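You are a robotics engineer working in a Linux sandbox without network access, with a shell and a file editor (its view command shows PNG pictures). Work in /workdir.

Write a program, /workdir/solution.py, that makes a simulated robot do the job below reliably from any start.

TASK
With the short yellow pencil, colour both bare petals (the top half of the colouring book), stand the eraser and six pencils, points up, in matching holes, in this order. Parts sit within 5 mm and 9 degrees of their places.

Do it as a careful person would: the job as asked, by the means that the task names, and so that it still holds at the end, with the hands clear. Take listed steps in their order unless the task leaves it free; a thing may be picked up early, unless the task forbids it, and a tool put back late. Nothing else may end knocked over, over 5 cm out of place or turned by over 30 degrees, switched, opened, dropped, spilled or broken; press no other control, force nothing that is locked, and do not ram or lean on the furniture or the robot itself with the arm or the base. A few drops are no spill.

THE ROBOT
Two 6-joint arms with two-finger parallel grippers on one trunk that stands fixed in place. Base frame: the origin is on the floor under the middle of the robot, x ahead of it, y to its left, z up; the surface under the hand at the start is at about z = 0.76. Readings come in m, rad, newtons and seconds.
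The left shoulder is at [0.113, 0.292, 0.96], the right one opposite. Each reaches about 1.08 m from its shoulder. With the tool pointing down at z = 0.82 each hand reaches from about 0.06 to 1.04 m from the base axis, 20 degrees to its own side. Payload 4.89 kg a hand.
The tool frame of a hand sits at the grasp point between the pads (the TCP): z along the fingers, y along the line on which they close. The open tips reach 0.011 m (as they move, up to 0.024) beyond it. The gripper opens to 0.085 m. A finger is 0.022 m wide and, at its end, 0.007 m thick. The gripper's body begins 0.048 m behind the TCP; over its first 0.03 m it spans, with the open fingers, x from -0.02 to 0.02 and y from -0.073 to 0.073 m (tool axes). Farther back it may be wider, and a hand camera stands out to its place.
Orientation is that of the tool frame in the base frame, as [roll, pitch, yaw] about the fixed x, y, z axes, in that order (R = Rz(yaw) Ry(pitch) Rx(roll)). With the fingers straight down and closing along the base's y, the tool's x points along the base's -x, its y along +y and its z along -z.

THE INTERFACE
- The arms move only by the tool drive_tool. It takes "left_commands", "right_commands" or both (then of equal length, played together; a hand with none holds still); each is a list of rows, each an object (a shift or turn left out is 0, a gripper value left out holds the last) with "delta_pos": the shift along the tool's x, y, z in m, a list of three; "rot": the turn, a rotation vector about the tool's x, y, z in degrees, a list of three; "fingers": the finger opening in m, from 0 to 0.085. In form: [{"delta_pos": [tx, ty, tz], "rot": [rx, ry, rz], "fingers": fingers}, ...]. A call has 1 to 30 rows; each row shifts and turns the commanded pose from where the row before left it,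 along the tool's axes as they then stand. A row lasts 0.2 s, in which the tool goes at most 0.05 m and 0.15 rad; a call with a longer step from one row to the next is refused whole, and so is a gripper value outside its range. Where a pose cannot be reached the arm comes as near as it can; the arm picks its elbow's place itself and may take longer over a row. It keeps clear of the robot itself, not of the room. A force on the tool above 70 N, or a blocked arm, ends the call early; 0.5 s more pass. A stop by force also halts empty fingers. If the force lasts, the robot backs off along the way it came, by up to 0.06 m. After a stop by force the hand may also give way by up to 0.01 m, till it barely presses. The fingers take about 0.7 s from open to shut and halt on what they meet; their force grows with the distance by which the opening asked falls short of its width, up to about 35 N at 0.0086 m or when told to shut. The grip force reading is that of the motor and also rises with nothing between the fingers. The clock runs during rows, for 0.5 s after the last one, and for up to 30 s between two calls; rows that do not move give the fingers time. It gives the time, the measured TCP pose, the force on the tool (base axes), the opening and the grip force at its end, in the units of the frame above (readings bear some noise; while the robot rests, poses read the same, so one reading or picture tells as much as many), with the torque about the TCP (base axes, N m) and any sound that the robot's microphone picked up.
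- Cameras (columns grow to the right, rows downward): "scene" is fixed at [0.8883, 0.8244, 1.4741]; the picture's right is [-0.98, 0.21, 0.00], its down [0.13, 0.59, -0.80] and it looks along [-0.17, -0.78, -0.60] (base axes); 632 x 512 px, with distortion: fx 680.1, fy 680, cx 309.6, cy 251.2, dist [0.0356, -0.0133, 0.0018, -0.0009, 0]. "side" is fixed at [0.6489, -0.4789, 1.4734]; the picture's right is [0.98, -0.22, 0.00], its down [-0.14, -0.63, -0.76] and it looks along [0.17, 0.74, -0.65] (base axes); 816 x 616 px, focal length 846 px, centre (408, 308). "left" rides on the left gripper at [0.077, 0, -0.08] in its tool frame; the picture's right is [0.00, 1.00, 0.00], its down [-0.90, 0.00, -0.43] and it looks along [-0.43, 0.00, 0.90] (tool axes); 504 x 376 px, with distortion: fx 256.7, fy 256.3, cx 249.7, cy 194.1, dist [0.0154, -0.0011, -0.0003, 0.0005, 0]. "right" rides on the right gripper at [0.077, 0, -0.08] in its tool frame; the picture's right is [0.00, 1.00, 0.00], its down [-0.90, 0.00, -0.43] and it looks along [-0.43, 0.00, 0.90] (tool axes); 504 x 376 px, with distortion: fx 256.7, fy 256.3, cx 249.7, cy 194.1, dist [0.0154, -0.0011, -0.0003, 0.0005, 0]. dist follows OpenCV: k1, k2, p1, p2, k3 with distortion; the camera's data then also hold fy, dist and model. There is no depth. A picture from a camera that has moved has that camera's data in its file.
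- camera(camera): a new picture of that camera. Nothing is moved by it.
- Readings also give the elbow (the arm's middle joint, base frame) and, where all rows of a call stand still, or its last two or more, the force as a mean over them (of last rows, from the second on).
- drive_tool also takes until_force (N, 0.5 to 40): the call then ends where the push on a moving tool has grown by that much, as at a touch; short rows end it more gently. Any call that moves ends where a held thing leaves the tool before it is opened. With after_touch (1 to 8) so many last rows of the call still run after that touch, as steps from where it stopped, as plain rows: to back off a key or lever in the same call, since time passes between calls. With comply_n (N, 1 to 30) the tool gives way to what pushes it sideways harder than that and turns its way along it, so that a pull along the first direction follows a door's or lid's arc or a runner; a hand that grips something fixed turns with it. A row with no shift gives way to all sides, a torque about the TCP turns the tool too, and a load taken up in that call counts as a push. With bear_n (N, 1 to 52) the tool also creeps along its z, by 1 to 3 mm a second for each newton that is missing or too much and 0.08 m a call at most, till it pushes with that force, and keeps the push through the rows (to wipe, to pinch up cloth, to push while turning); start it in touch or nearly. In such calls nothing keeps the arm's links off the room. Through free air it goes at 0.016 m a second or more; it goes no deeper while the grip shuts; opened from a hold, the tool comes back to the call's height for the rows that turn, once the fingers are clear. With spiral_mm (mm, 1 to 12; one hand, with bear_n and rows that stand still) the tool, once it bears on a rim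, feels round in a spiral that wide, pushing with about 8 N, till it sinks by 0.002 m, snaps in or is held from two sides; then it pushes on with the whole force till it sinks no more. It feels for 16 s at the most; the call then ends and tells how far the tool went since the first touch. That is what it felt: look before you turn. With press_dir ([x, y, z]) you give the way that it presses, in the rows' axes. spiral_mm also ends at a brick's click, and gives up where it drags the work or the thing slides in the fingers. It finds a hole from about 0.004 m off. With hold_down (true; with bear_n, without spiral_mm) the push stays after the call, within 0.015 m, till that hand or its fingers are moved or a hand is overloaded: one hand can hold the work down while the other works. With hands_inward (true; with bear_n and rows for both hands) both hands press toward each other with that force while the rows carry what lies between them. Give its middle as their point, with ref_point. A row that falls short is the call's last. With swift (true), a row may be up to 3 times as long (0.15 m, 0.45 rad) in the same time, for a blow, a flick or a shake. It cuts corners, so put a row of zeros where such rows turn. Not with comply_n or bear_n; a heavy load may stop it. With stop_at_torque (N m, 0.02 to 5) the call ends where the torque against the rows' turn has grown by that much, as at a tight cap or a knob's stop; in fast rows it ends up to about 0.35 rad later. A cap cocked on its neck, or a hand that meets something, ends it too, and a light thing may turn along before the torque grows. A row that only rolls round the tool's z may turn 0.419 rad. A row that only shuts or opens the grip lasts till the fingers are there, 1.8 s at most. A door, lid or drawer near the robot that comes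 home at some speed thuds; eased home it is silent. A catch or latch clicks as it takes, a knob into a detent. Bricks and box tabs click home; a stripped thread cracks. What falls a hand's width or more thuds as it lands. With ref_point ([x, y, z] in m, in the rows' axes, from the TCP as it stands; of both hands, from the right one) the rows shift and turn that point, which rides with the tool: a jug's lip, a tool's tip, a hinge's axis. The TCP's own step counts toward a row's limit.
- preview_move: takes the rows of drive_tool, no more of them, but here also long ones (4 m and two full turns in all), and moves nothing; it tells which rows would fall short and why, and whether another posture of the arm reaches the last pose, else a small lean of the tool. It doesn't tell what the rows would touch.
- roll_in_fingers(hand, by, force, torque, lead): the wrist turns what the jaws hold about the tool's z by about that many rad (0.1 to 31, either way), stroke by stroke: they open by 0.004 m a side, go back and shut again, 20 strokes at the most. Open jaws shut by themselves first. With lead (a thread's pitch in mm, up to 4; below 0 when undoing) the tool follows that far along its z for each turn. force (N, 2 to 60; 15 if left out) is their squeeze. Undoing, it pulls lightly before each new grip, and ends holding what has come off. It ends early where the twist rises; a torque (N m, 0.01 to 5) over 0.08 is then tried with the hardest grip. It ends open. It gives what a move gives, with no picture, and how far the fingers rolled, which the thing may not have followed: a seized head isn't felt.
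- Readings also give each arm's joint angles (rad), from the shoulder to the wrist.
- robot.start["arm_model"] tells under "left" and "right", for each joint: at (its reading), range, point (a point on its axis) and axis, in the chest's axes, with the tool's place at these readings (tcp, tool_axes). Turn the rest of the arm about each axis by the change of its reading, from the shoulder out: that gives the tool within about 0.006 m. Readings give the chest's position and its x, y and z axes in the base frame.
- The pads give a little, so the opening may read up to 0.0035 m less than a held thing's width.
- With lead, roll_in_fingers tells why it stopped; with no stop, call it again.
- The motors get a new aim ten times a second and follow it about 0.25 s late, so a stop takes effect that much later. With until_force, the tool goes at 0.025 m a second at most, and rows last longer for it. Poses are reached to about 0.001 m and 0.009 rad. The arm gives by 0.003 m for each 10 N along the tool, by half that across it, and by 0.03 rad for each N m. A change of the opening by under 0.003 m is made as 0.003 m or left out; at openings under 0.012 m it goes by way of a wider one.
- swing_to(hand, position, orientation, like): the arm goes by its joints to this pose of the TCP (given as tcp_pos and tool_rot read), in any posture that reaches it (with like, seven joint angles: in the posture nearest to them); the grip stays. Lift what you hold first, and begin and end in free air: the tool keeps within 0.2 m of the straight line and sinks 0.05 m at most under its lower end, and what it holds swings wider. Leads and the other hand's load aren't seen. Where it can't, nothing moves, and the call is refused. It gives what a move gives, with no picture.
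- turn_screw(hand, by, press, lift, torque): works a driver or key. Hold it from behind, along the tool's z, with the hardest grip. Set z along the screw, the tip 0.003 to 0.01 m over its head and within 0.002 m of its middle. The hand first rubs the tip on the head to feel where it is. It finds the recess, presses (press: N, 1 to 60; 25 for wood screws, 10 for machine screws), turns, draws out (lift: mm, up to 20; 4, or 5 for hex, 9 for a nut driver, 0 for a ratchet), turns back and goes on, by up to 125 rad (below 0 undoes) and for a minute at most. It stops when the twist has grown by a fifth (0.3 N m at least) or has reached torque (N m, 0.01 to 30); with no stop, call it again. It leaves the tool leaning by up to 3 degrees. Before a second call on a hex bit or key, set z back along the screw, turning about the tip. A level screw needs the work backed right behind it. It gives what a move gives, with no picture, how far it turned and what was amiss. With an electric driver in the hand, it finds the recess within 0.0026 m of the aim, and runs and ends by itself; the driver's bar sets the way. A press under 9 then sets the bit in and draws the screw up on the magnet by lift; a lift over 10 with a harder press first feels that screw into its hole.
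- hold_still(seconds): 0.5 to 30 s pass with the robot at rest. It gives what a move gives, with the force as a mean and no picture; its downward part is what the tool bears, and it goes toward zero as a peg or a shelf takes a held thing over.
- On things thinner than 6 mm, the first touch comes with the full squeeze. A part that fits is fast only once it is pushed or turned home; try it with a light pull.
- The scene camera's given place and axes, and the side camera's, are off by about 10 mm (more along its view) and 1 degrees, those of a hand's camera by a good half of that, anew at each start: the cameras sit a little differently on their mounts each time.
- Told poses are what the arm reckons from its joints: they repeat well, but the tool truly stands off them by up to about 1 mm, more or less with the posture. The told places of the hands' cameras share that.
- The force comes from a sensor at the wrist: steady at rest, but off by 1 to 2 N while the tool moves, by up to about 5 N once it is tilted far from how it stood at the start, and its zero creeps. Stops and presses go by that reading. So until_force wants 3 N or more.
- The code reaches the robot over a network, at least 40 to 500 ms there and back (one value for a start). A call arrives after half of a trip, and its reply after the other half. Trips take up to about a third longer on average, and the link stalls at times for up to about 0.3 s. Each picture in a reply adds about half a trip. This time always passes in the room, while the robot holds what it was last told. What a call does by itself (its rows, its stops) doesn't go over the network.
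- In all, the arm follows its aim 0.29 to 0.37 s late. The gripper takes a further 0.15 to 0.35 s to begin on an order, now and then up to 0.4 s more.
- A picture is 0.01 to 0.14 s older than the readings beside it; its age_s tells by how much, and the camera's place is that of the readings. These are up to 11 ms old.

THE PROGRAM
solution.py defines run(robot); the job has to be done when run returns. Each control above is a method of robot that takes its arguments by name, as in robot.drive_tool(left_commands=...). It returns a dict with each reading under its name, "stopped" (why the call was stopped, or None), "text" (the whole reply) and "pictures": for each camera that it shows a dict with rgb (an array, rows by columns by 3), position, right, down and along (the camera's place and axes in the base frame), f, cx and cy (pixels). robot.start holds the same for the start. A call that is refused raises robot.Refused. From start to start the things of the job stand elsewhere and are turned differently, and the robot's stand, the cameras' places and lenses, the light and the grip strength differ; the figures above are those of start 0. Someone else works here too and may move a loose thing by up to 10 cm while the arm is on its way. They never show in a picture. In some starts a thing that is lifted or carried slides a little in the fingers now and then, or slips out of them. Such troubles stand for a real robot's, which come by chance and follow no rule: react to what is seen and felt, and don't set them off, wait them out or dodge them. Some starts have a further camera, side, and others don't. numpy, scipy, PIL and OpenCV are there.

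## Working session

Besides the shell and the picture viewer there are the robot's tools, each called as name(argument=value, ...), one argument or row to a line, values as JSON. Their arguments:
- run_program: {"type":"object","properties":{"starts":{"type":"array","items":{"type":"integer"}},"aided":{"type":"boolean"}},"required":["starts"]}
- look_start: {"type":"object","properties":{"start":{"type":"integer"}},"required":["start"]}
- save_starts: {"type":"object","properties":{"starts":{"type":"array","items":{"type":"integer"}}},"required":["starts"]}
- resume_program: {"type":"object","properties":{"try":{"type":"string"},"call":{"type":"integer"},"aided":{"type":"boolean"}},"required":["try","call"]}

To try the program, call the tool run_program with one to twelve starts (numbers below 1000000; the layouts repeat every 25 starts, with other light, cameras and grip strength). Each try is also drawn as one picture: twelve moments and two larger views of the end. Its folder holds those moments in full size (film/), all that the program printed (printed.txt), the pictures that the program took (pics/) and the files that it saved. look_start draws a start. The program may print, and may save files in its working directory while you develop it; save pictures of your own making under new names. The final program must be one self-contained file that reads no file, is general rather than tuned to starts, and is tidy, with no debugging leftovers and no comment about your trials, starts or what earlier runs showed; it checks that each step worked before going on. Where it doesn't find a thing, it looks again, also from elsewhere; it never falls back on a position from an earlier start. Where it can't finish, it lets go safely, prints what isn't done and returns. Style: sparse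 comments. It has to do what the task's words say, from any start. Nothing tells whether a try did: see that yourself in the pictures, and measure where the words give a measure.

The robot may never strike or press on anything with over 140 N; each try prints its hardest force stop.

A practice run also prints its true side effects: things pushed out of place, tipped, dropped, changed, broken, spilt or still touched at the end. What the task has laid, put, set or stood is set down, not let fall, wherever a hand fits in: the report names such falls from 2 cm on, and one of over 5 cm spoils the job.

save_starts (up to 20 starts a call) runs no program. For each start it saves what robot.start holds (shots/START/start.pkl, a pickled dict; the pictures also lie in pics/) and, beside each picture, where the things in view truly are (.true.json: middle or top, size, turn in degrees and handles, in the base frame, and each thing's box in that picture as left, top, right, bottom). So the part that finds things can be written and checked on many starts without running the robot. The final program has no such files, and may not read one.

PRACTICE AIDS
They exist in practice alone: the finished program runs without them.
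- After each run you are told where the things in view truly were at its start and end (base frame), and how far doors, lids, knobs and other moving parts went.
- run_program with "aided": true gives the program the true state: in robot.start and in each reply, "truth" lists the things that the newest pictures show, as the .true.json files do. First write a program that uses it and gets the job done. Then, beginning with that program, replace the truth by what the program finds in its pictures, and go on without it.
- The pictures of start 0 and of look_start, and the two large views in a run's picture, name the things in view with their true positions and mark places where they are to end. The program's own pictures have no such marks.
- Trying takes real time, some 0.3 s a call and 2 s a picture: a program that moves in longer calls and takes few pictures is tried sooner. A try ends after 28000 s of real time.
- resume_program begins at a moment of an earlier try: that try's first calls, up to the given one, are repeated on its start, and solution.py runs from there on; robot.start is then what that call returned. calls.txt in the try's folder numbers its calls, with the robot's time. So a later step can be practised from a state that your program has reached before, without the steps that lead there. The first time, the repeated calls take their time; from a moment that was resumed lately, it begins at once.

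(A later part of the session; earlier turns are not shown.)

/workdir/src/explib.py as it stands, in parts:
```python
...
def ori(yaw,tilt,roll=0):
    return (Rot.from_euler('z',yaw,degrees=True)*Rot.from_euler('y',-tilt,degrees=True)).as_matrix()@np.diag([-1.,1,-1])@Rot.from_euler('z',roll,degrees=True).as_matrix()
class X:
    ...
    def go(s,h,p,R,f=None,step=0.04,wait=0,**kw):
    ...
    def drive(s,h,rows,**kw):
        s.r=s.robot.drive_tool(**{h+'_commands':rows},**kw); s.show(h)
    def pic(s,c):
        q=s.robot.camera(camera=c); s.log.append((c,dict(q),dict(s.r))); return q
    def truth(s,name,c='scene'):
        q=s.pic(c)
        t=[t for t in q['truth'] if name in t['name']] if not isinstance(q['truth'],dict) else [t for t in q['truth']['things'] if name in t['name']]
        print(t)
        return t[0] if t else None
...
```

run_program(
  starts=[0],
)

```text
start 0: the program ran to its end; ended at 112 s after 70 calls; force stops 0; side effects: none; picture: runs/007_start0/film.png
truly, at the start (base frame, m): short yellow pencil middle [0.868, 0.254, 0.763], turned 178.0 degrees; top half of the colouring book middle [0.896, -0.031, 0.764], turned to -0.0 degrees (shut 0.0, open 178.0); white eraser middle [0.926, 0.187, 0.766], turned -119.0 degrees; short red pencil middle [0.775, 0.155, 0.763], turned -15.0 degrees; short green pencil middle [0.906, 0.133, 0.763], turned -179.0 degrees; short blue pencil middle [0.835, 0.212, 0.763], turned -6.0 degrees; short grey pencil middle [0.665, 0.207, 0.763], turned -112.0 degrees; worn orange pencil middle [0.733, 0.116, 0.763], turned 4.0 degrees; rubber stamp middle [0.81, 0.59, 0.798], turned -82.0 degrees; pencil tin lid middle [0.823, 0.39, 0.778], turned to -0.0 degrees (shut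 0.0, open 112.0); blue pencil tin middle [0.825, 0.39, 0.768], turned -90.0 degrees; pearl hair pin middle [0.793, -0.252, 0.763], turned -20.0 degrees; sharpener switch middle [0.842, -0.372, 0.87], slid to 0.0 (shut 0.0, open 0.016); electric pencil sharpener middle [0.815, -0.38, 0.812], turned -90.0 degrees; shavings drawer middle [0.797, -0.38, 0.784], slid to 0.0 (shut 0.0, open 0.042); pearl hair pin middle [0.882, -0.161, 0.763], turned -90.0 degrees
truly, at the end (base frame, m): short yellow pencil middle [0.868, 0.254, 0.763], turned 178.0 degrees; top half of the colouring book middle [0.896, -0.031, 0.764], turned to -0.0 degrees (shut 0.0, open 178.0); white eraser middle [0.926, 0.187, 0.766], turned -119.0 degrees; short red pencil middle [0.775, 0.155, 0.763], turned -15.0 degrees; short green pencil middle [0.906, 0.133, 0.763], turned -179.0 degrees; short blue pencil middle [0.835, 0.212, 0.763], turned -6.0 degrees; short grey pencil middle [0.665, 0.207, 0.763], turned -112.0 degrees; worn orange pencil middle [0.733, 0.116, 0.763], turned 4.0 degrees; red fabric rose middle [0.932, -0.189, 0.783], turned -90.0 degrees; pearl hair pin middle [0.882, -0.161, 0.763], turned -90.0 degrees; white fabric blossom middle [0.892, -0.231, 0.769], turned -90.0 degrees; colouring book middle [0.894, -0.014, 0.761], turned -90.0 degrees; pearl hair pin middle [0.793, -0.252, 0.763], turned -20.0 degrees; fabric rose posy middle [1.058, -0.159, 0.782], turned -89.0 degrees; white rose arrangement middle [0.977, 0.049, 0.807], turned -90.0 degrees; pink daisy tin middle [0.987, 0.049, 0.792], turned -90.0 degrees
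truly, parts that move: top half of the colouring book turns from 0 (shut) to 178 (open) degrees: -0 at the start, -0 to -0 on the way, -0 at the end; pencil tin lid turns from 0 (shut) to 112 (open) degrees: -0 at the start, -0 to -0 on the way, -0 at the end; sharpener switch slides from 0 (shut) to 16 (open) mm: 0 at the start, 0 to 0 on the way, 0 at the end; shavings drawer slides from 0 (shut) to 42 (open) mm: 0 at the start, 0 to 0 on the way, 0 at the end
[ 0.   0.5 -0.2] [ 4.  -1.3 -0.1] F [0.5, 1.1, -0.6] M [-0.13, 0.03, -0.06] w 0.0851 0.1 None
t59.0 left [0.9684 0.1858 0.8383] err [-0.4  0.1 -0. ] [ 2.5  3.6 -1.7] F [0.1, 1.0, -0.4] M [-0.12, 0.0, -0.05] w 0.0851 0.1 None
t60.9 left [0.9759 0.1867 0.8448] err [-0.2  1.  -0.1] [ 0.9  4.  -0.9] F [0.3, 0.6, -1.0] M [-0.09, 0.0, -0.03] w 0.0851 0.1 None
t64.5 left [0.9689 0.1863 0.8598] err [ 0.2  0.1 -0.4] [3.7 0.6 1.7] F [0.4, 1.5, -0.7] M [-0.19, -0.01, -0.1] w 0.0851 0.1 None
t68.3 left [0.9597 0.1902 0.8863] err [ 0.1  0.2 -0.5] [5.1 3.3 2.9] F [0.4, 0.8, -0.5] M [-0.09, 0.04, -0.02] w 0.0851 0.0 None
t71.7 left [0.6503 0.4201 1.0008] err [0.3 0.1 0.8] [ 2.6 -0.  -1.6] F [0.3, -0.2, -0.1] M [0.05, 0.06, -0.01] w 0.0851 0.2 None
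t74.7 right [ 0.8354 -0.0599  0.9423] err [-0.4  0.1  0.2] [-1.6  0.5 -1.9] F [-0.8, -0.4, 1.1] M [0.03, -0.11, 0.02] w 0.0851 0.1 None
t76.7 right [ 0.8931 -0.0604  0.8615] err [-0.7 -0.4  0.6] [-1.6  0.5 -1.9] F [0.2, 0.1, 0.3] M [-0.01, 0.01, -0.01] w 0.0851 0.0 None
t80.3 right [ 0.8631 -0.1196  0.8872] err [-0.1  0.2  0.1] [-1.5 -3.2 -1.6] F [-0.7, -0.6, 1.2] M [0.02, -0.01, 0.01] w 0.0851 0.1 None
t82.9 right [ 0.8662 -0.1114  0.8921] err [-0.3  0.1 -0.1] [ 0.7 -1.4  0.3] F [-1.1, -0.9, 0.7] M [0.09, -0.12, 0.03] w 0.0851 0.2 None
t85.8 right [ 0.8798 -0.0841  0.8735] err [-0.2 -0.2 -0.3] [ 4.6 -2.3 -1.7] F [0.0, -1.5, 1.8] M [0.12, 0.12, 0.09] w 0.0851 0.0 None
t87.6 right [ 0.883  -0.0664  0.8064] err [-0.2  0.3  0.2] [ 4.6 -2.3 -3.7] F [-0.7, -0.9, 1.3] M [0.05, -0.02, 0.05] w 0.0851 0.1 None
t91.8 right [ 0.8448 -0.1126  0.8794] err [ 0.9 -0.  -0.4] [-3.7 -5.   3.2] F [-1.0, -0.6, 0.5] M [0.04, -0.09, -0.02] w 0.0851 0.1 None
t96.0 right [ 0.8384 -0.0646  0.8874] err [0.7 0.5 0.3] [ 3.7  1.3 -0.4] F [-0.5, -1.6, 0.6] M [0.19, -0.05, 0.07] w 0.0851 0.1 None
t98.9 right [ 0.8463 -0.0551  0.8927] err [ 0.4 -0.1  0.5] [ 3.9  1.2 -0.3] F [-0.4, -0.9, 1.1] M [0.08, 0.01, 0.03] w 0.0851 0.0 None
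t103.1 right [ 0.8369 -0.0897  0.8823] err [ 0.5  0.7 -0.2] [ 0.9  1.7 -1.8] F [-0.3, -1.5, 1.2] M [0.13, 0.03, 0.09] w 0.0851 0.0 None
t105.0 right [ 0.9185 -0.0606  0.8205] err [0.5 0.1 0.1] [-1.7  0.2 -1.9] F [-1.0, -0.2, 1.2] M [0.0, -0.11, -0.01] w 0.0851 0.0 None
t107.6 right [ 0.8371 -0.0299  0.8825] err [ 0.7 -0.3 -0. ] [ 2.5 -2.7 -0. ] F [0.2, -0.1, 1.6] M [0.0, 0.06, -0.03] w 0.0851 0.0 None
t111.2 right [ 0.8763 -0.1369  0.8832] err [0.8 0.1 0.7] [-1.  -1.1  0.7] F [-0.8, -0.7, 1.0] M [0.02, -0.04, 0.01] w 0.0851 0.0 None
```

```bash
cd /workdir; cat > src/a_head.py <<'EOF'
"""Colour the two bare petals, then stand the eraser and the six pencils in the holder."""
import cv2
import numpy as np
from scipy import ndimage
from scipy.optimize import least_squares
from scipy.spatial.transform import Rotation

UP = np.array([0.0, 0.0, 1.0])
HANDS = ("left", "right")


class Trouble(Exception):
    """A step did not work out."""


def unit(v):
    v = np.asarray(v, float)
    return v / np.maximum(np.linalg.norm(v, axis=-1, keepdims=True), 1e-12)


def turn(vector):
    return Rotation.from_rotvec(vector).as_matrix()


def heading(angle):
    return np.array([np.cos(angle), np.sin(angle), 0.0])


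def bearing(v):
    return np.arctan2(v[1], v[0])


def wrap(angle):
    return (angle + np.pi) % (2 * np.pi) - np.pi


def attitude(yaw, tilt=0.0, roll=0.0):
    """Tool axes: the fingers lean from straight down by tilt towards yaw, the camera trails."""
    return turn(UP * yaw) @ turn([0, -tilt, 0]) @ np.diag([-1.0, 1.0, -1.0]) @ turn(UP * roll)


def tool_pose(reading, hand):
    axes = Rotation.from_euler("xyz", reading[hand + "_tool_rot"]).as_matrix()
    return np.array(reading[hand + "_tcp_pos"], float), axes


def finger_reach(opening):
    """How far the finger tips stand beyond the TCP."""
    return float(np.interp(opening, [0, 0.02, 0.04, 0.06, 0.085], [0.0245, 0.0243, 0.0228, 0.0193, 0.011]))


def box_corners(low, high):
    return np.array([[x, y, z] for x in (low[0], high[0]) for y in (low[1], high[1]) for z in (low[2], high[2])])
EOF
cat > src/b_view.py <<'EOF'


# ---------------------------------------------------------------- cameras

def camera_axes(picture):
    axes = np.array([picture["right"], picture["down"], picture["along"]], float).T
    return Rotation.from_matrix(axes).as_matrix()


class Mount:
    """Where a hand's camera sits in the tool frame: as told, and as measured."""

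    def __init__(self, start, hand):
        place, axes = tool_pose(start, hand)
        picture = start["pictures"][hand]
        self.told_place = axes.T @ (np.asarray(picture["position"]) - place)
        self.told_axes = axes.T @ camera_axes(picture)
        self.error = np.zeros(6)
        self.measured = False

    def pose(self):
        return self.told_place + self.error[:3], turn(self.error[3:]) @ self.told_axes


class View:
    """A picture from a hand's camera, with the tool's pose at that moment."""

    def __init__(self, picture, mount, opening):
        self.rgb = np.asarray(picture["rgb"])
        self.mount, self.opening = mount, opening
        self.focal = np.array([picture["f"], picture.get("fy", picture["f"])], float)
        self.centre = np.array([picture["cx"], picture["cy"]], float)
        self.dist = np.asarray(picture.get("dist", np.zeros(5)), float)
        self.tool_axes = camera_axes(picture) @ mount.told_axes.T
        self.tool_place = np.asarray(picture["position"]) - self.tool_axes @ mount.told_place

    def pose(self):
        place, axes = self.mount.pose()
        return self.tool_place + self.tool_axes @ place, self.tool_axes @ axes

    def from_tool(self, points):
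        return self.tool_place + np.asarray(points) @ self.tool_axes.T

    def project(self, points):
        place, axes = self.pose()
        q = (np.asarray(points, float) - place) @ axes
        depth = np.maximum(q[..., 2], 1e-3)
        x, y = np.clip(q[..., 0] / depth, -2, 2), np.clip(q[..., 1] / depth, -2, 2)
        k1, k2, p1, p2, k3 = self.dist
        r = x * x + y * y
        gain = 1 + r * (k1 + r * (k2 + r * k3))
        u = x * gain + 2 * p1 * x * y + p2 * (r + 2 * x * x)
        v = y * gain + p1 * (r + 2 * y * y) + 2 * p2 * x * y
        return np.stack([u, v], -1) * self.focal + self.centre

    def sight(self, pixels):
        """Lines of sight in the camera's own axes."""
        pixels = np.asarray(pixels, float)
        flat = ((pixels - self.centre) / self.focal).reshape(-1, 1, 2)
        flat = cv2.undistortPoints(flat, np.eye(3), self.dist).reshape(pixels.shape)
        return unit(np.concatenate([flat, np.ones(pixels.shape[:-1] + (1,))], -1))

    def rays(self, pixels):
        return self.sight(pixels) @ self.pose()[1].T

    def on_level(self, pixels, z):
        place, rays = self.pose()[0], self.rays(pixels)
        return place + rays * ((z - place[2]) / rays[..., 2:])

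    def unhidden(self):
        """Mask of the pixels that the gripper leaves free."""
        mask = np.full(self.rgb.shape[:2], 255, np.uint8)
        half, tip = self.opening / 2, finger_reach(self.opening)
        parts = [box_corners([-0.011, half, tip - 0.04], [0.011, half + 0.007, tip]),
                 box_corners([-0.008, half, tip - 0.04], [0.008, half + 0.014, tip - 0.003]),
                 box_corners([-0.015, half, tip - 0.055], [0.015, half + 0.03, tip - 0.04]),
                 np.vstack([box_corners([-0.016, half, tip - 0.05], [0.016, half + 0.03, tip - 0.045]),
                            box_corners([-0.02, 0.005, -0.06], [0.02, 0.073, -0.055])])]
        for part in parts:
            for side in (1, -1):
                outline = self.project(self.from_tool(part * [1, side, 1]))
                cv2.fillConvexPoly(mask, cv2.convexHull(np.int32(outline)), 0)
        rim = 7 if self.mount.measured else 31
        return cv2.erode(mask, np.ones((rim, rim), np.uint8))

    def sample(self, points, image=None):
        """Colours at a grid of points in space, and which of them are in sight."""
        pixels = self.project(points).astype(np.float32)
        image = self.rgb.astype(np.float32) if image is None else image
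        colours = cv2.remap(image, pixels, None, cv2.INTER_CUBIC, borderMode=cv2.BORDER_REPLICATE)
        return colours, cv2.remap(self.unhidden(), pixels, None, cv2.INTER_NEAREST) > 0


class Chart:
    """A level grid of points: rows run along its direction, columns to the left of it."""

    def __init__(self, middle, size, step, yaw=0.0):
        self.step = step
        self.shape = tuple(int(round(s / step)) + 1 for s in size)
        self.axes = np.array([heading(yaw), heading(yaw + np.pi / 2)])
        self.origin = np.asarray(middle, float) - (np.array(self.shape) - 1) * step / 2 @ self.axes
        self.points = self.place(np.moveaxis(np.indices(self.shape), 0, -1))

    def place(self, cells):
        return self.origin + np.asarray(cells, float) * self.step @ self.axes

    def cell(self, points):
        return (np.asarray(points) - self.origin) @ self.axes.T / self.step


def blur(image, sigma):
    return cv2.GaussianBlur(np.asarray(image, np.float32), (0, 0), sigma)


def intersect(places, rays, weights):
    """Nearest points to bundles of lines: places (v, 3), rays (v, n, 3), weights (v, n)."""
    across = (np.eye(3) - rays[..., None] * rays[..., None, :]) * weights[..., None, None]
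    sums = np.einsum("vnij,vj->ni", across, places)
    return np.linalg.solve(across.sum(0) + 1e-9 * np.eye(3), sums[..., None])[..., 0]


def peak_offset(before, top, after):
    bend = before - 2 * top + after
    return 0.5 * (before - after) / bend if bend < 0 else 0.0


def track_texture(views, chart, reach):
    """Pixels (view, point, 2) of the same printed details in all views; nan where not found."""
    half, maps = 12, []
    for view in views:
        colours, seen = view.sample(chart.points)
        grey = np.log(np.maximum(colours[..., 1], 0) + 8)
        seen = cv2.erode(seen.astype(np.uint8), np.ones((2 * half + 1,) * 2, np.uint8), borderValue=0)
        maps.append((blur(grey, 1.2) - blur(grey, 5), seen))
    detail, seen = maps[0]
    corners = cv2.goodFeaturesToTrack(detail, 160, 0.02, 10, mask=seen, blockSize=11)
    if corners is None:
        raise Trouble("nothing to measure the camera by")
    cells = corners[:, 0, ::-1].astype(int)
    pixels = np.full((len(views), len(cells), 2), np.nan)
    for j, (row, col) in enumerate(cells):
        patch = detail[row - half:row + half + 1, col - half:col + half + 1]
        pixels[0, j] = views[0].project(chart.place([row, col]))
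        top, left = max(row - half - reach, 0), max(col - half - reach, 0)
        for i, (other, other_seen) in enumerate(maps[1:], 1):
            window = other[top:row + half + reach + 1, left:col + half + reach + 1]
            score = cv2.matchTemplate(window, patch, cv2.TM_CCOEFF_NORMED)
            r, c = np.unravel_index(score.argmax(), score.shape)
            inside = 0 < r < score.shape[0] - 1 and 0 < c < score.shape[1] - 1
            if inside and score[r, c] > 0.8 and other_seen[top + half + r, left + half + c]:
                fine = [r + peak_offset(*score[r - 1:r + 2, c]), c + peak_offset(*score[r, c - 1:c + 2])]
                pixels[i, j] = views[i].project(chart.place(np.add(fine, [top + half, left + half])))
    return pixels[:, np.isfinite(pixels[..., 0]).sum(0) >= 3]


def measure_mount(views, middle):
    """Fit the camera's place on the hand so that all views agree on the details round middle."""
    mount = views[0].mount
    chart = Chart(middle, (0.3, 0.36), 0.001)
    for reach, scale in ((24, 1.5), (7, 0.4)):
        pixels = track_texture(views, chart, reach)
        found = np.isfinite(pixels[..., 0])
        if pixels.shape[1] < 15:
            raise Trouble("too few details to measure the camera by")
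        sights = np.array([v.sight(np.nan_to_num(p)) for v, p in zip(views, pixels)])
        weights = found.astype(float)

        def misses(error):
            mount.error = error
            poses = [v.pose() for v in views]
            places = np.array([p for p, _ in poses])
            rays = np.array([s @ axes.T for s, (_, axes) in zip(sights, poses)])
            points = intersect(places, rays, weights)
            return np.cross(unit(points - places[:, None]), rays) * views[0].focal[0], points

        def residuals(error):
            return np.r_[(misses(error)[0] * np.sqrt(weights)[..., None])[found].ravel(), error / 0.02]

        for _ in range(4):
            error = least_squares(residuals, mount.error, x_scale=0.01).x
            miss, points = misses(error)
            miss = np.linalg.norm(miss, axis=-1)
            weights = found / (1 + (miss / scale) ** 2) ** 2 + 1e-6 * found
    mount.measured = True
    return float(np.median(miss[found])), points[(weights > 0.3).sum(0) >= 3]
EOF
cat >> dev.py <<'EOF'
def load(*names):
    g={}
    exec(compile(''.join(open(f'/workdir/src/{n}.py').read() for n in names),'sol','exec'),g)
    class M: pass
    m=M(); m.__dict__=g
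    return m
def save(name,ims,cols=3,scale=1):
    ims=[np.clip(i,0,255).astype(np.uint8) for i in ims]
    ims=[np.dstack([i]*3) if i.ndim==2 else i for i in ims]
    if scale!=1: ims=[cv2.resize(i,None,fx=scale,fy=scale,interpolation=cv2.INTER_CUBIC) for i in ims]
    H=max(i.shape[0] for i in ims);W=max(i.shape[1] for i in ims)
    ims=[cv2.copyMakeBorder(i,0,H-i.shape[0]+2,0,W-i.shape[1]+2,0) for i in ims]
    while len(ims)%cols: ims.append(ims[0]*0)
    cv2.imwrite(f'/workdir/v/{name}.png',np.vstack([np.hstack(ims[k:k+cols]) for k in range(0,len(ims),cols)])[:,:,::-1])
EOF
cat > t1.py <<'EOF'
from dev import *
import time
S=load('a_head','b_view')
L=pickle.load(open('runs/007_start0/log.pkl','rb')); st=pickle.load(open('shots/0/start.pkl','rb'))
V={}
for h in ('left','right'):
    m=S.Mount(st,h); V[h]=[S.View(q['pictures'][c],m,0.085) for c,q,r in L if c==h]
    for sel in ([range(11),range(5),[0,1,6,7,9,10]] if h=='left' else [range(13),range(6),[0,7,8,9,11,12]])[::-1]:
        m.error=np.zeros(6);m.measured=False
        t=time.time()
        e,P=S.measure_mount([V[h][i] for i in sel],[0.88,0.1 if h=='left' else -0.03,0.763])
        print(h,list(sel),m.error*1e3,e,len(P),np.percentile(P[:,2],[10,30,50,70,90]),time.time()-t)
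ch=S.Chart([1.01,0.19,0.80],(0.06,0.19),0.0003)
save('a',[v.sample(ch.points)[0] for v in V['left'][9:]],3)
ch=S.Chart([0.945,-0.065,0.764],(0.07,0.07),0.0002)
save('b',[v.sample(ch.points)[0] for v in V['right'][1:]],4)
v=V['left'][0]; save('c',[v.rgb*(0.5+0.5*(v.unhidden()[...,None]>0))],1)
print({h:V[h][0].mount.error.tolist() for h in V},file=open('cal0.txt','w'))
EOF
python3 t1.py
```

```text
left [0, 1, 6, 7, 9, 10] [-1.9158  2.0128  2.8988  4.2372 -2.969   0.3529] 0.12781879256552903 59 [0.7641 0.7647 0.7649 0.765  0.7664] 0.37744784355163574
left [0, 1, 2, 3, 4] [-1.9458  1.3104  4.4965  4.2201 -5.2281 -4.4204] 0.11520268665225836 46 [0.7636 0.7645 0.7646 0.7648 0.7653] 0.2773759365081787
left [0, 1, 2, 3, 4, 5, 6, 7, 8, 9, 10] [-1.779   1.6473  3.4814  3.7574 -4.5105 -1.5088] 0.16811689219467396 65 [0.7629 0.7646 0.7648 0.7648 0.7688] 0.6142632961273193
right [0, 7, 8, 9, 11, 12] [-5.8751  5.3462  6.4987 -3.887   1.9582  2.8208] 0.13358042260194758 67 [0.7638 0.7646 0.7648 0.7649 0.7653] 0.38085460662841797
right [0, 1, 2, 3, 4, 5] [-5.4341  4.5661  6.4008 -6.4958  1.9941 -2.0196] 0.1277470503247619 43 [0.7634 0.7635 0.7635 0.7636 0.7643] 0.378800630569458
right [0, 1, 2, 3, 4, 5, 6, 7, 8, 9, 10, 11, 12] [-5.4593  4.5964  5.4946 -5.1401  2.0385 -2.8109] 0.2090423139811995 70 [0.7642 0.7647 0.7648 0.7649 0.7653] 0.7470555305480957
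```

View /workdir/v/a.png

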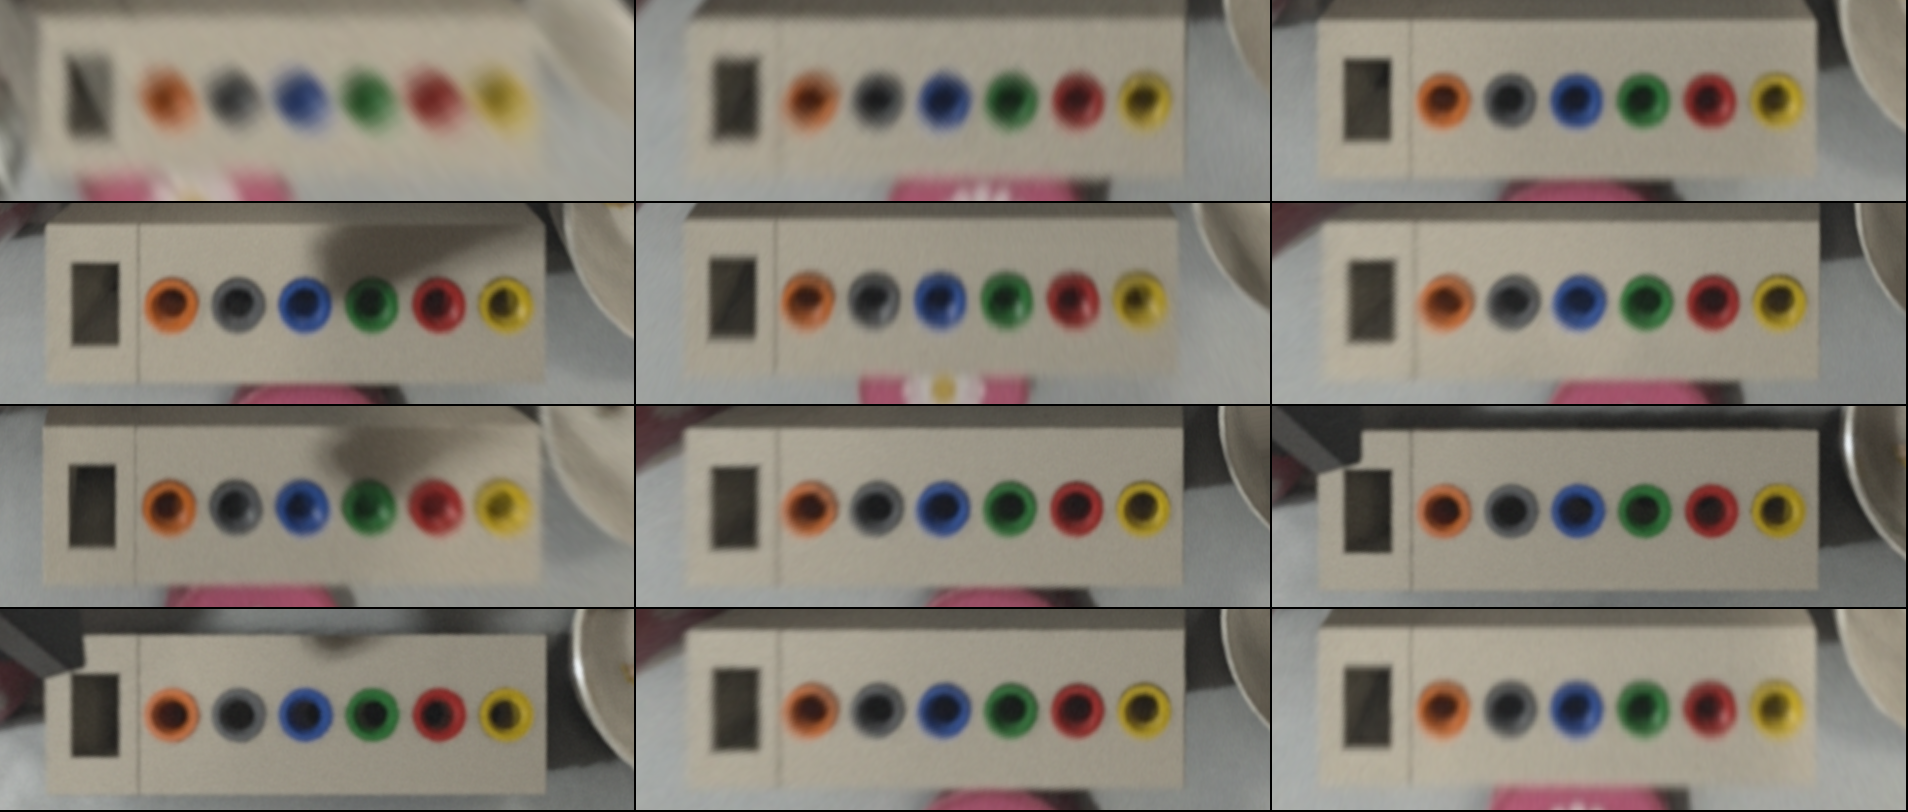

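View /workdir/v/b.png

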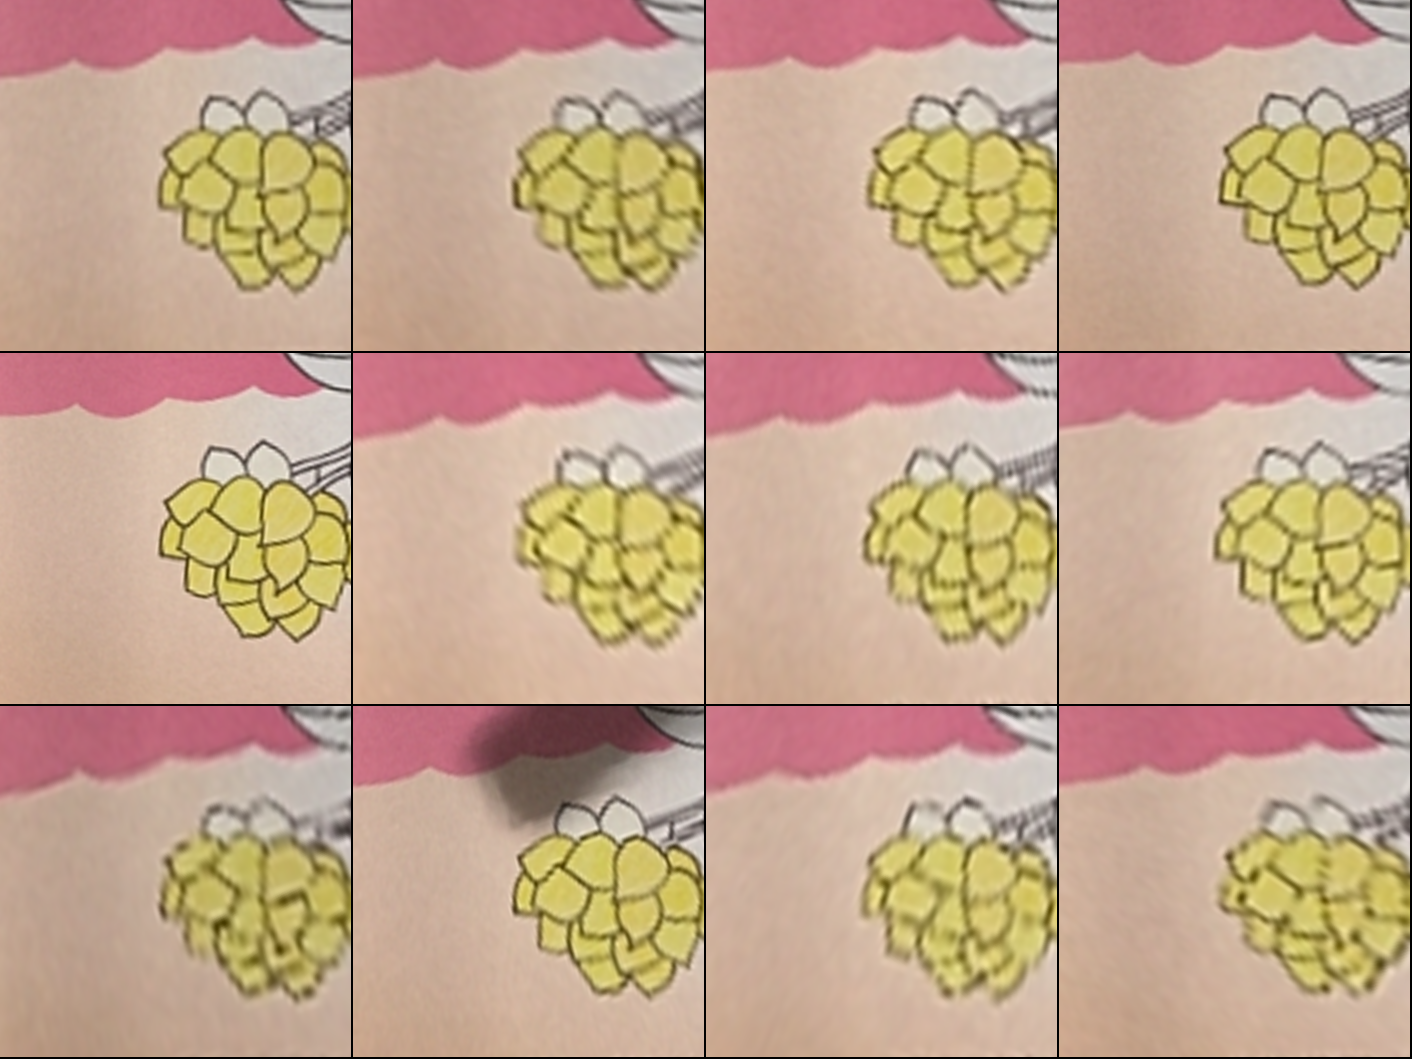

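```bash
cd /workdir; cat > src/e5.py <<'EOF'
def hd(y): return np.array([np.cos(np.radians(y)),np.sin(np.radians(y)),0])
Z=np.array([0,0,1.])
def run(robot):
    x=X(robot); h='left'
    def tr(n,c='scene'): return x.truth(n,c)
    def shut(): x.drive(h,[{'fingers':0.0}])
    def opn(w): x.drive(h,[{'fingers':w}])
    def stage(name,w,spot,yaw):
        t=tr(name); c=np.array(t['centre']); y=t['yaw']
        flip=abs(y)>90
        R=ori(y+180*flip,0); c[2]=0.76+0.0245+0.0006
        x.go(h,c+Z*0.06,R,w); x.pic(h); x.go(h,c,R,step=0.02); shut(); x.go(h,c+Z*0.04,R); x.pic(h); tr(name)
        R=ori(yaw+180*flip,0); p=np.r_[spot,c[2]]
        x.go(h,p+Z*0.04,R); x.go(h,p,R,step=0.02); opn(w); x.go(h,p+Z*0.04,R)
    def slant(name,w,off):
        t=tr(name,h); c=np.array(t['centre']); y=t['yaw']
        R=ori(y,-45); g=c+hd(y)*off; g[2]=0.7605
        p=g-R@np.array([-0.011,0,0.0245])
        x.go(h,p+Z*0.04,R,w); x.pic(h); x.go(h,p,R,step=0.02); x.pic(h); shut(); x.pic(h)
        inv=lambda q: R.T@(q-p)
        butt=inv(c*[1,1,0]+Z*(0.76+t['size'][2]/2-0.0002)-hd(y)*t['size'][0]/2)
        x.go(h,p+Z*0.05,R); x.pic(h); tr(name,h)
        return butt
    for name,hy in (('worn orange',0.1463),('short grey',0.1664),('short blue',0.1865)):
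        t=tr(name)
        stage(name,0.02,[0.62,0.40],0)
        butt=slant(name,0.02,t['size'][0]/2-0.024)
        R=ori(-25,45)
        x.go(h,[0.75,0.3,0.92],R); tr(name,h)
        H=np.array([1.0103,hy,0.80]); p=H-R@butt
        x.go(h,p+Z*0.03,R); x.go(h,p+Z*0.004,R); tr(name,h); x.pic('side')
        x.go(h,p-Z*0.045,R,step=0.004,until_force=5); tr(name,h); x.pic('side'); x.pic('scene')
        print('depth',p[2]-pose(x.r,h)[0][2])
        opn(0.016); x.go(h,x.cmd[h][0]-hd(-25)*0.03+Z*0.01,R); tr(name,h)
        x.go(h,[0.8,0.25,0.95],ori(0,0))
        tr(name,h)
    x.save()
EOF
cat src/explib.py src/e5.py > solution.py
```

```text
(no output)
```

run_program(
  starts=[0],
  aided=true,
)

```text
start 0: the program ran to its end; ended at 127 s after 114 calls; force stops 0; side effects: none; picture: runs/008_start0/film.png
truly, at the start (base frame, m): short yellow pencil middle [0.868, 0.254, 0.763], turned 178.0 degrees; top half of the colouring book middle [0.896, -0.031, 0.764], turned to -0.0 degrees (shut 0.0, open 178.0); white eraser middle [0.926, 0.187, 0.766], turned -119.0 degrees; short red pencil middle [0.775, 0.155, 0.763], turned -15.0 degrees; short green pencil middle [0.906, 0.133, 0.763], turned -179.0 degrees; short blue pencil middle [0.835, 0.212, 0.763], turned -6.0 degrees; short grey pencil middle [0.665, 0.207, 0.763], turned -112.0 degrees; worn orange pencil middle [0.733, 0.116, 0.763], turned 4.0 degrees; rubber stamp middle [0.81, 0.59, 0.798], turned -82.0 degrees; pencil tin lid middle [0.823, 0.39, 0.778], turned to -0.0 degrees (shut 0.0, open 112.0); blue pencil tin middle [0.825, 0.39, 0.768], turned -90.0 degrees; pearl hair pin middle [0.793, -0.252, 0.763], turned -20.0 degrees; sharpener switch middle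 [0.842, -0.372, 0.87], slid to 0.0 (shut 0.0, open 0.016); electric pencil sharpener middle [0.815, -0.38, 0.812], turned -90.0 degrees; shavings drawer middle [0.797, -0.38, 0.784], slid to 0.0 (shut 0.0, open 0.042); pearl hair pin middle [0.882, -0.161, 0.763], turned -90.0 degrees
truly, at the end (base frame, m): short yellow pencil middle [0.868, 0.254, 0.763], turned 178.0 degrees; top half of the colouring book middle [0.896, -0.031, 0.764], turned to -0.0 degrees (shut 0.0, open 178.0); white eraser middle [0.926, 0.187, 0.766], turned -119.0 degrees; short red pencil middle [0.775, 0.155, 0.763], turned -15.0 degrees; short green pencil middle [0.906, 0.133, 0.763], turned -179.0 degrees; short blue pencil middle [1.063, 0.178, 0.788], turned -10.0 degrees; short grey pencil middle [1.083, 0.118, 0.763], turned -34.0 degrees; worn orange pencil middle [1.067, 0.143, 0.763], turned -43.0 degrees; pencil tin lid middle [0.823, 0.39, 0.778], turned to -0.0 degrees (shut 0.0, open 112.0); blue pencil tin middle [0.825, 0.39, 0.768], turned -90.0 degrees; pencil shaving middle [0.976, 0.315, 0.767], turned 120.0 degrees; white dish middle [0.99, 0.32, 0.774], turned -90.0 degrees; pencil shaving middle [0.995, 0.306, 0.767], turned -90.0 degrees; pencil shaving middle [0.985, 0.334, 0.767], turned 50.0 degrees; pencil stand middle [1.012, 0.183, 0.779], turned -90.0 degrees; pencil shaving middle [1.004, 0.324, 0.767], turned -20.0 degrees
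truly, parts that move: top half of the colouring book turns from 0 (shut) to 178 (open) degrees: -0 at the start, -0 to -0 on the way, -0 at the end; pencil tin lid turns from 0 (shut) to 112 (open) degrees: -0 at the start, -0 to -0 on the way, -0 at the end; sharpener switch slides from 0 (shut) to 16 (open) mm: 0 at the start, 0 to 0 on the way, 0 at the end; shavings drawer slides from 0 (shut) to 42 (open) mm: 0 at the start, 0 to 0 on the way, 0 at the end
0, 'foot_top_z': [0.76, 0.767]}]
t104.1 left [0.6488 0.4003 0.8269] err [-0.7  0.3  1.3] [-0.3  0.6 -3.3] F [-0.4, -2.0, 0.0] M [0.19, -0.02, -0.21] w 0.0195 0.0 None
t105.9 left [0.6486 0.4004 0.7861] err [-0.9  0.4  0.5] [ 1.1  1.6 -4.7] F [-0.2, -1.4, -0.1] M [0.15, 0.01, -0.14] w 0.0195 0.1 None
t108.0 left [0.6485 0.4004 0.7864]  F [-0.1, -1.6, 0.2] M [0.17, 0.0, -0.16] w 0.008 35.0 None
t109.6 left [0.6491 0.4002 0.8362] err [-0.4  0.2  0.6] [ 1.1  1.6 -4.7] F [-0.3, -1.9, -0.7] M [0.19, 0.05, -0.22] w 0.008 34.9 None
[{'name': 'short blue pencil', 'centre': [0.621, 0.4, 0.813], 'size': [0.088, 0.008, 0.007], 'yaw': 0.0, 'tilt': 0, 'foot_top_z': [0.81, 0.817]}]
t113.7 left [0.7496 0.3002 0.9207] err [-0.4  0.2  0.7] [3.3 4.4 0.9] F [0.3, 2.0, -0.9] M [-0.23, -0.03, -0.16] w 0.008 34.8 None
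[{'name': 'short blue pencil', 'centre': [0.77, 0.291, 0.892], 'size': [0.088, 0.008, 0.007], 'yaw': 20.0, 'tilt': 90, 'foot_top_z': [0.848, 0.936]}]
t116.5 left [0.9896 0.196  0.9033] err [-0.5  0.1 -0.2] [1.8 2.9 0.2] F [0.1, 2.3, -0.8] M [-0.26, -0.05, -0.17] w 0.008 34.3 None
t117.6 left [0.9896 0.1963 0.8776] err [-0.5  0.4  0.1] [0.2 1.4 0.3] F [0.7, 1.6, -0.4] M [-0.18, 0.05, -0.12] w 0.008 35.3 None
[{'name': 'short blue pencil', 'centre': [1.01, 0.186, 0.848], 'size': [0.088, 0.008, 0.007], 'yaw': 53.0, 'tilt': 90, 'foot_top_z': [0.804, 0.892]}]
t120.0 left [0.9896 0.1962 0.8715] err [-0.5  0.3 43. ] [ 1.2 -0.1  0.9] F [0.7, 2.0, 0.6] M [-0.21, -0.1, -0.12] w 0.008 34.6 stopped in row 5 (left hand): the force on the tool changed by as much as was asked; the commanded pose now lies on the row's line, as far along as the tool got
[{'name': 'short blue pencil', 'centre': [1.01, 0.186, 0.843], 'size': [0.088, 0.008, 0.007], 'yaw': 19.0, 'tilt': 90, 'foot_top_z': [0.799, 0.887]}]
depth 0.0020459415460184482
t122.6 left [0.9895 0.1962 0.8715]  F [0.4, 1.8, -0.4] M [-0.19, 0.0, -0.12] w 0.0163 0.0 None
t123.6 left [0.9629 0.2084 0.8814] err [ 0.  -0.2 -0.1] [ 1.2 -0.1  1.9] F [0.3, 1.6, -0.6] M [-0.17, -0.02, -0.11] w 0.0163 0.0 None
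[{'name': 'short blue pencil', 'centre': [1.063, 0.178, 0.788], 'size': [0.088, 0.008, 0.007], 'yaw': -10.0, 'tilt': 59, 'foot_top_z': [0.765, 0.812]}]
t126.3 left [0.7999 0.2499 0.9513] err [-0.1 -0.1  1.3] [ 3.6 -3.  -3.6] F [0.8, 0.2, -0.4] M [-0.01, 0.13, -0.01] w 0.0163 0.1 None
[{'name': 'short blue pencil', 'centre': [1.063, 0.178, 0.788], 'size': [0.088, 0.008, 0.007], 'yaw': -10.0, 'tilt': 59, 'foot_top_z': [0.765, 0.812]}]
```

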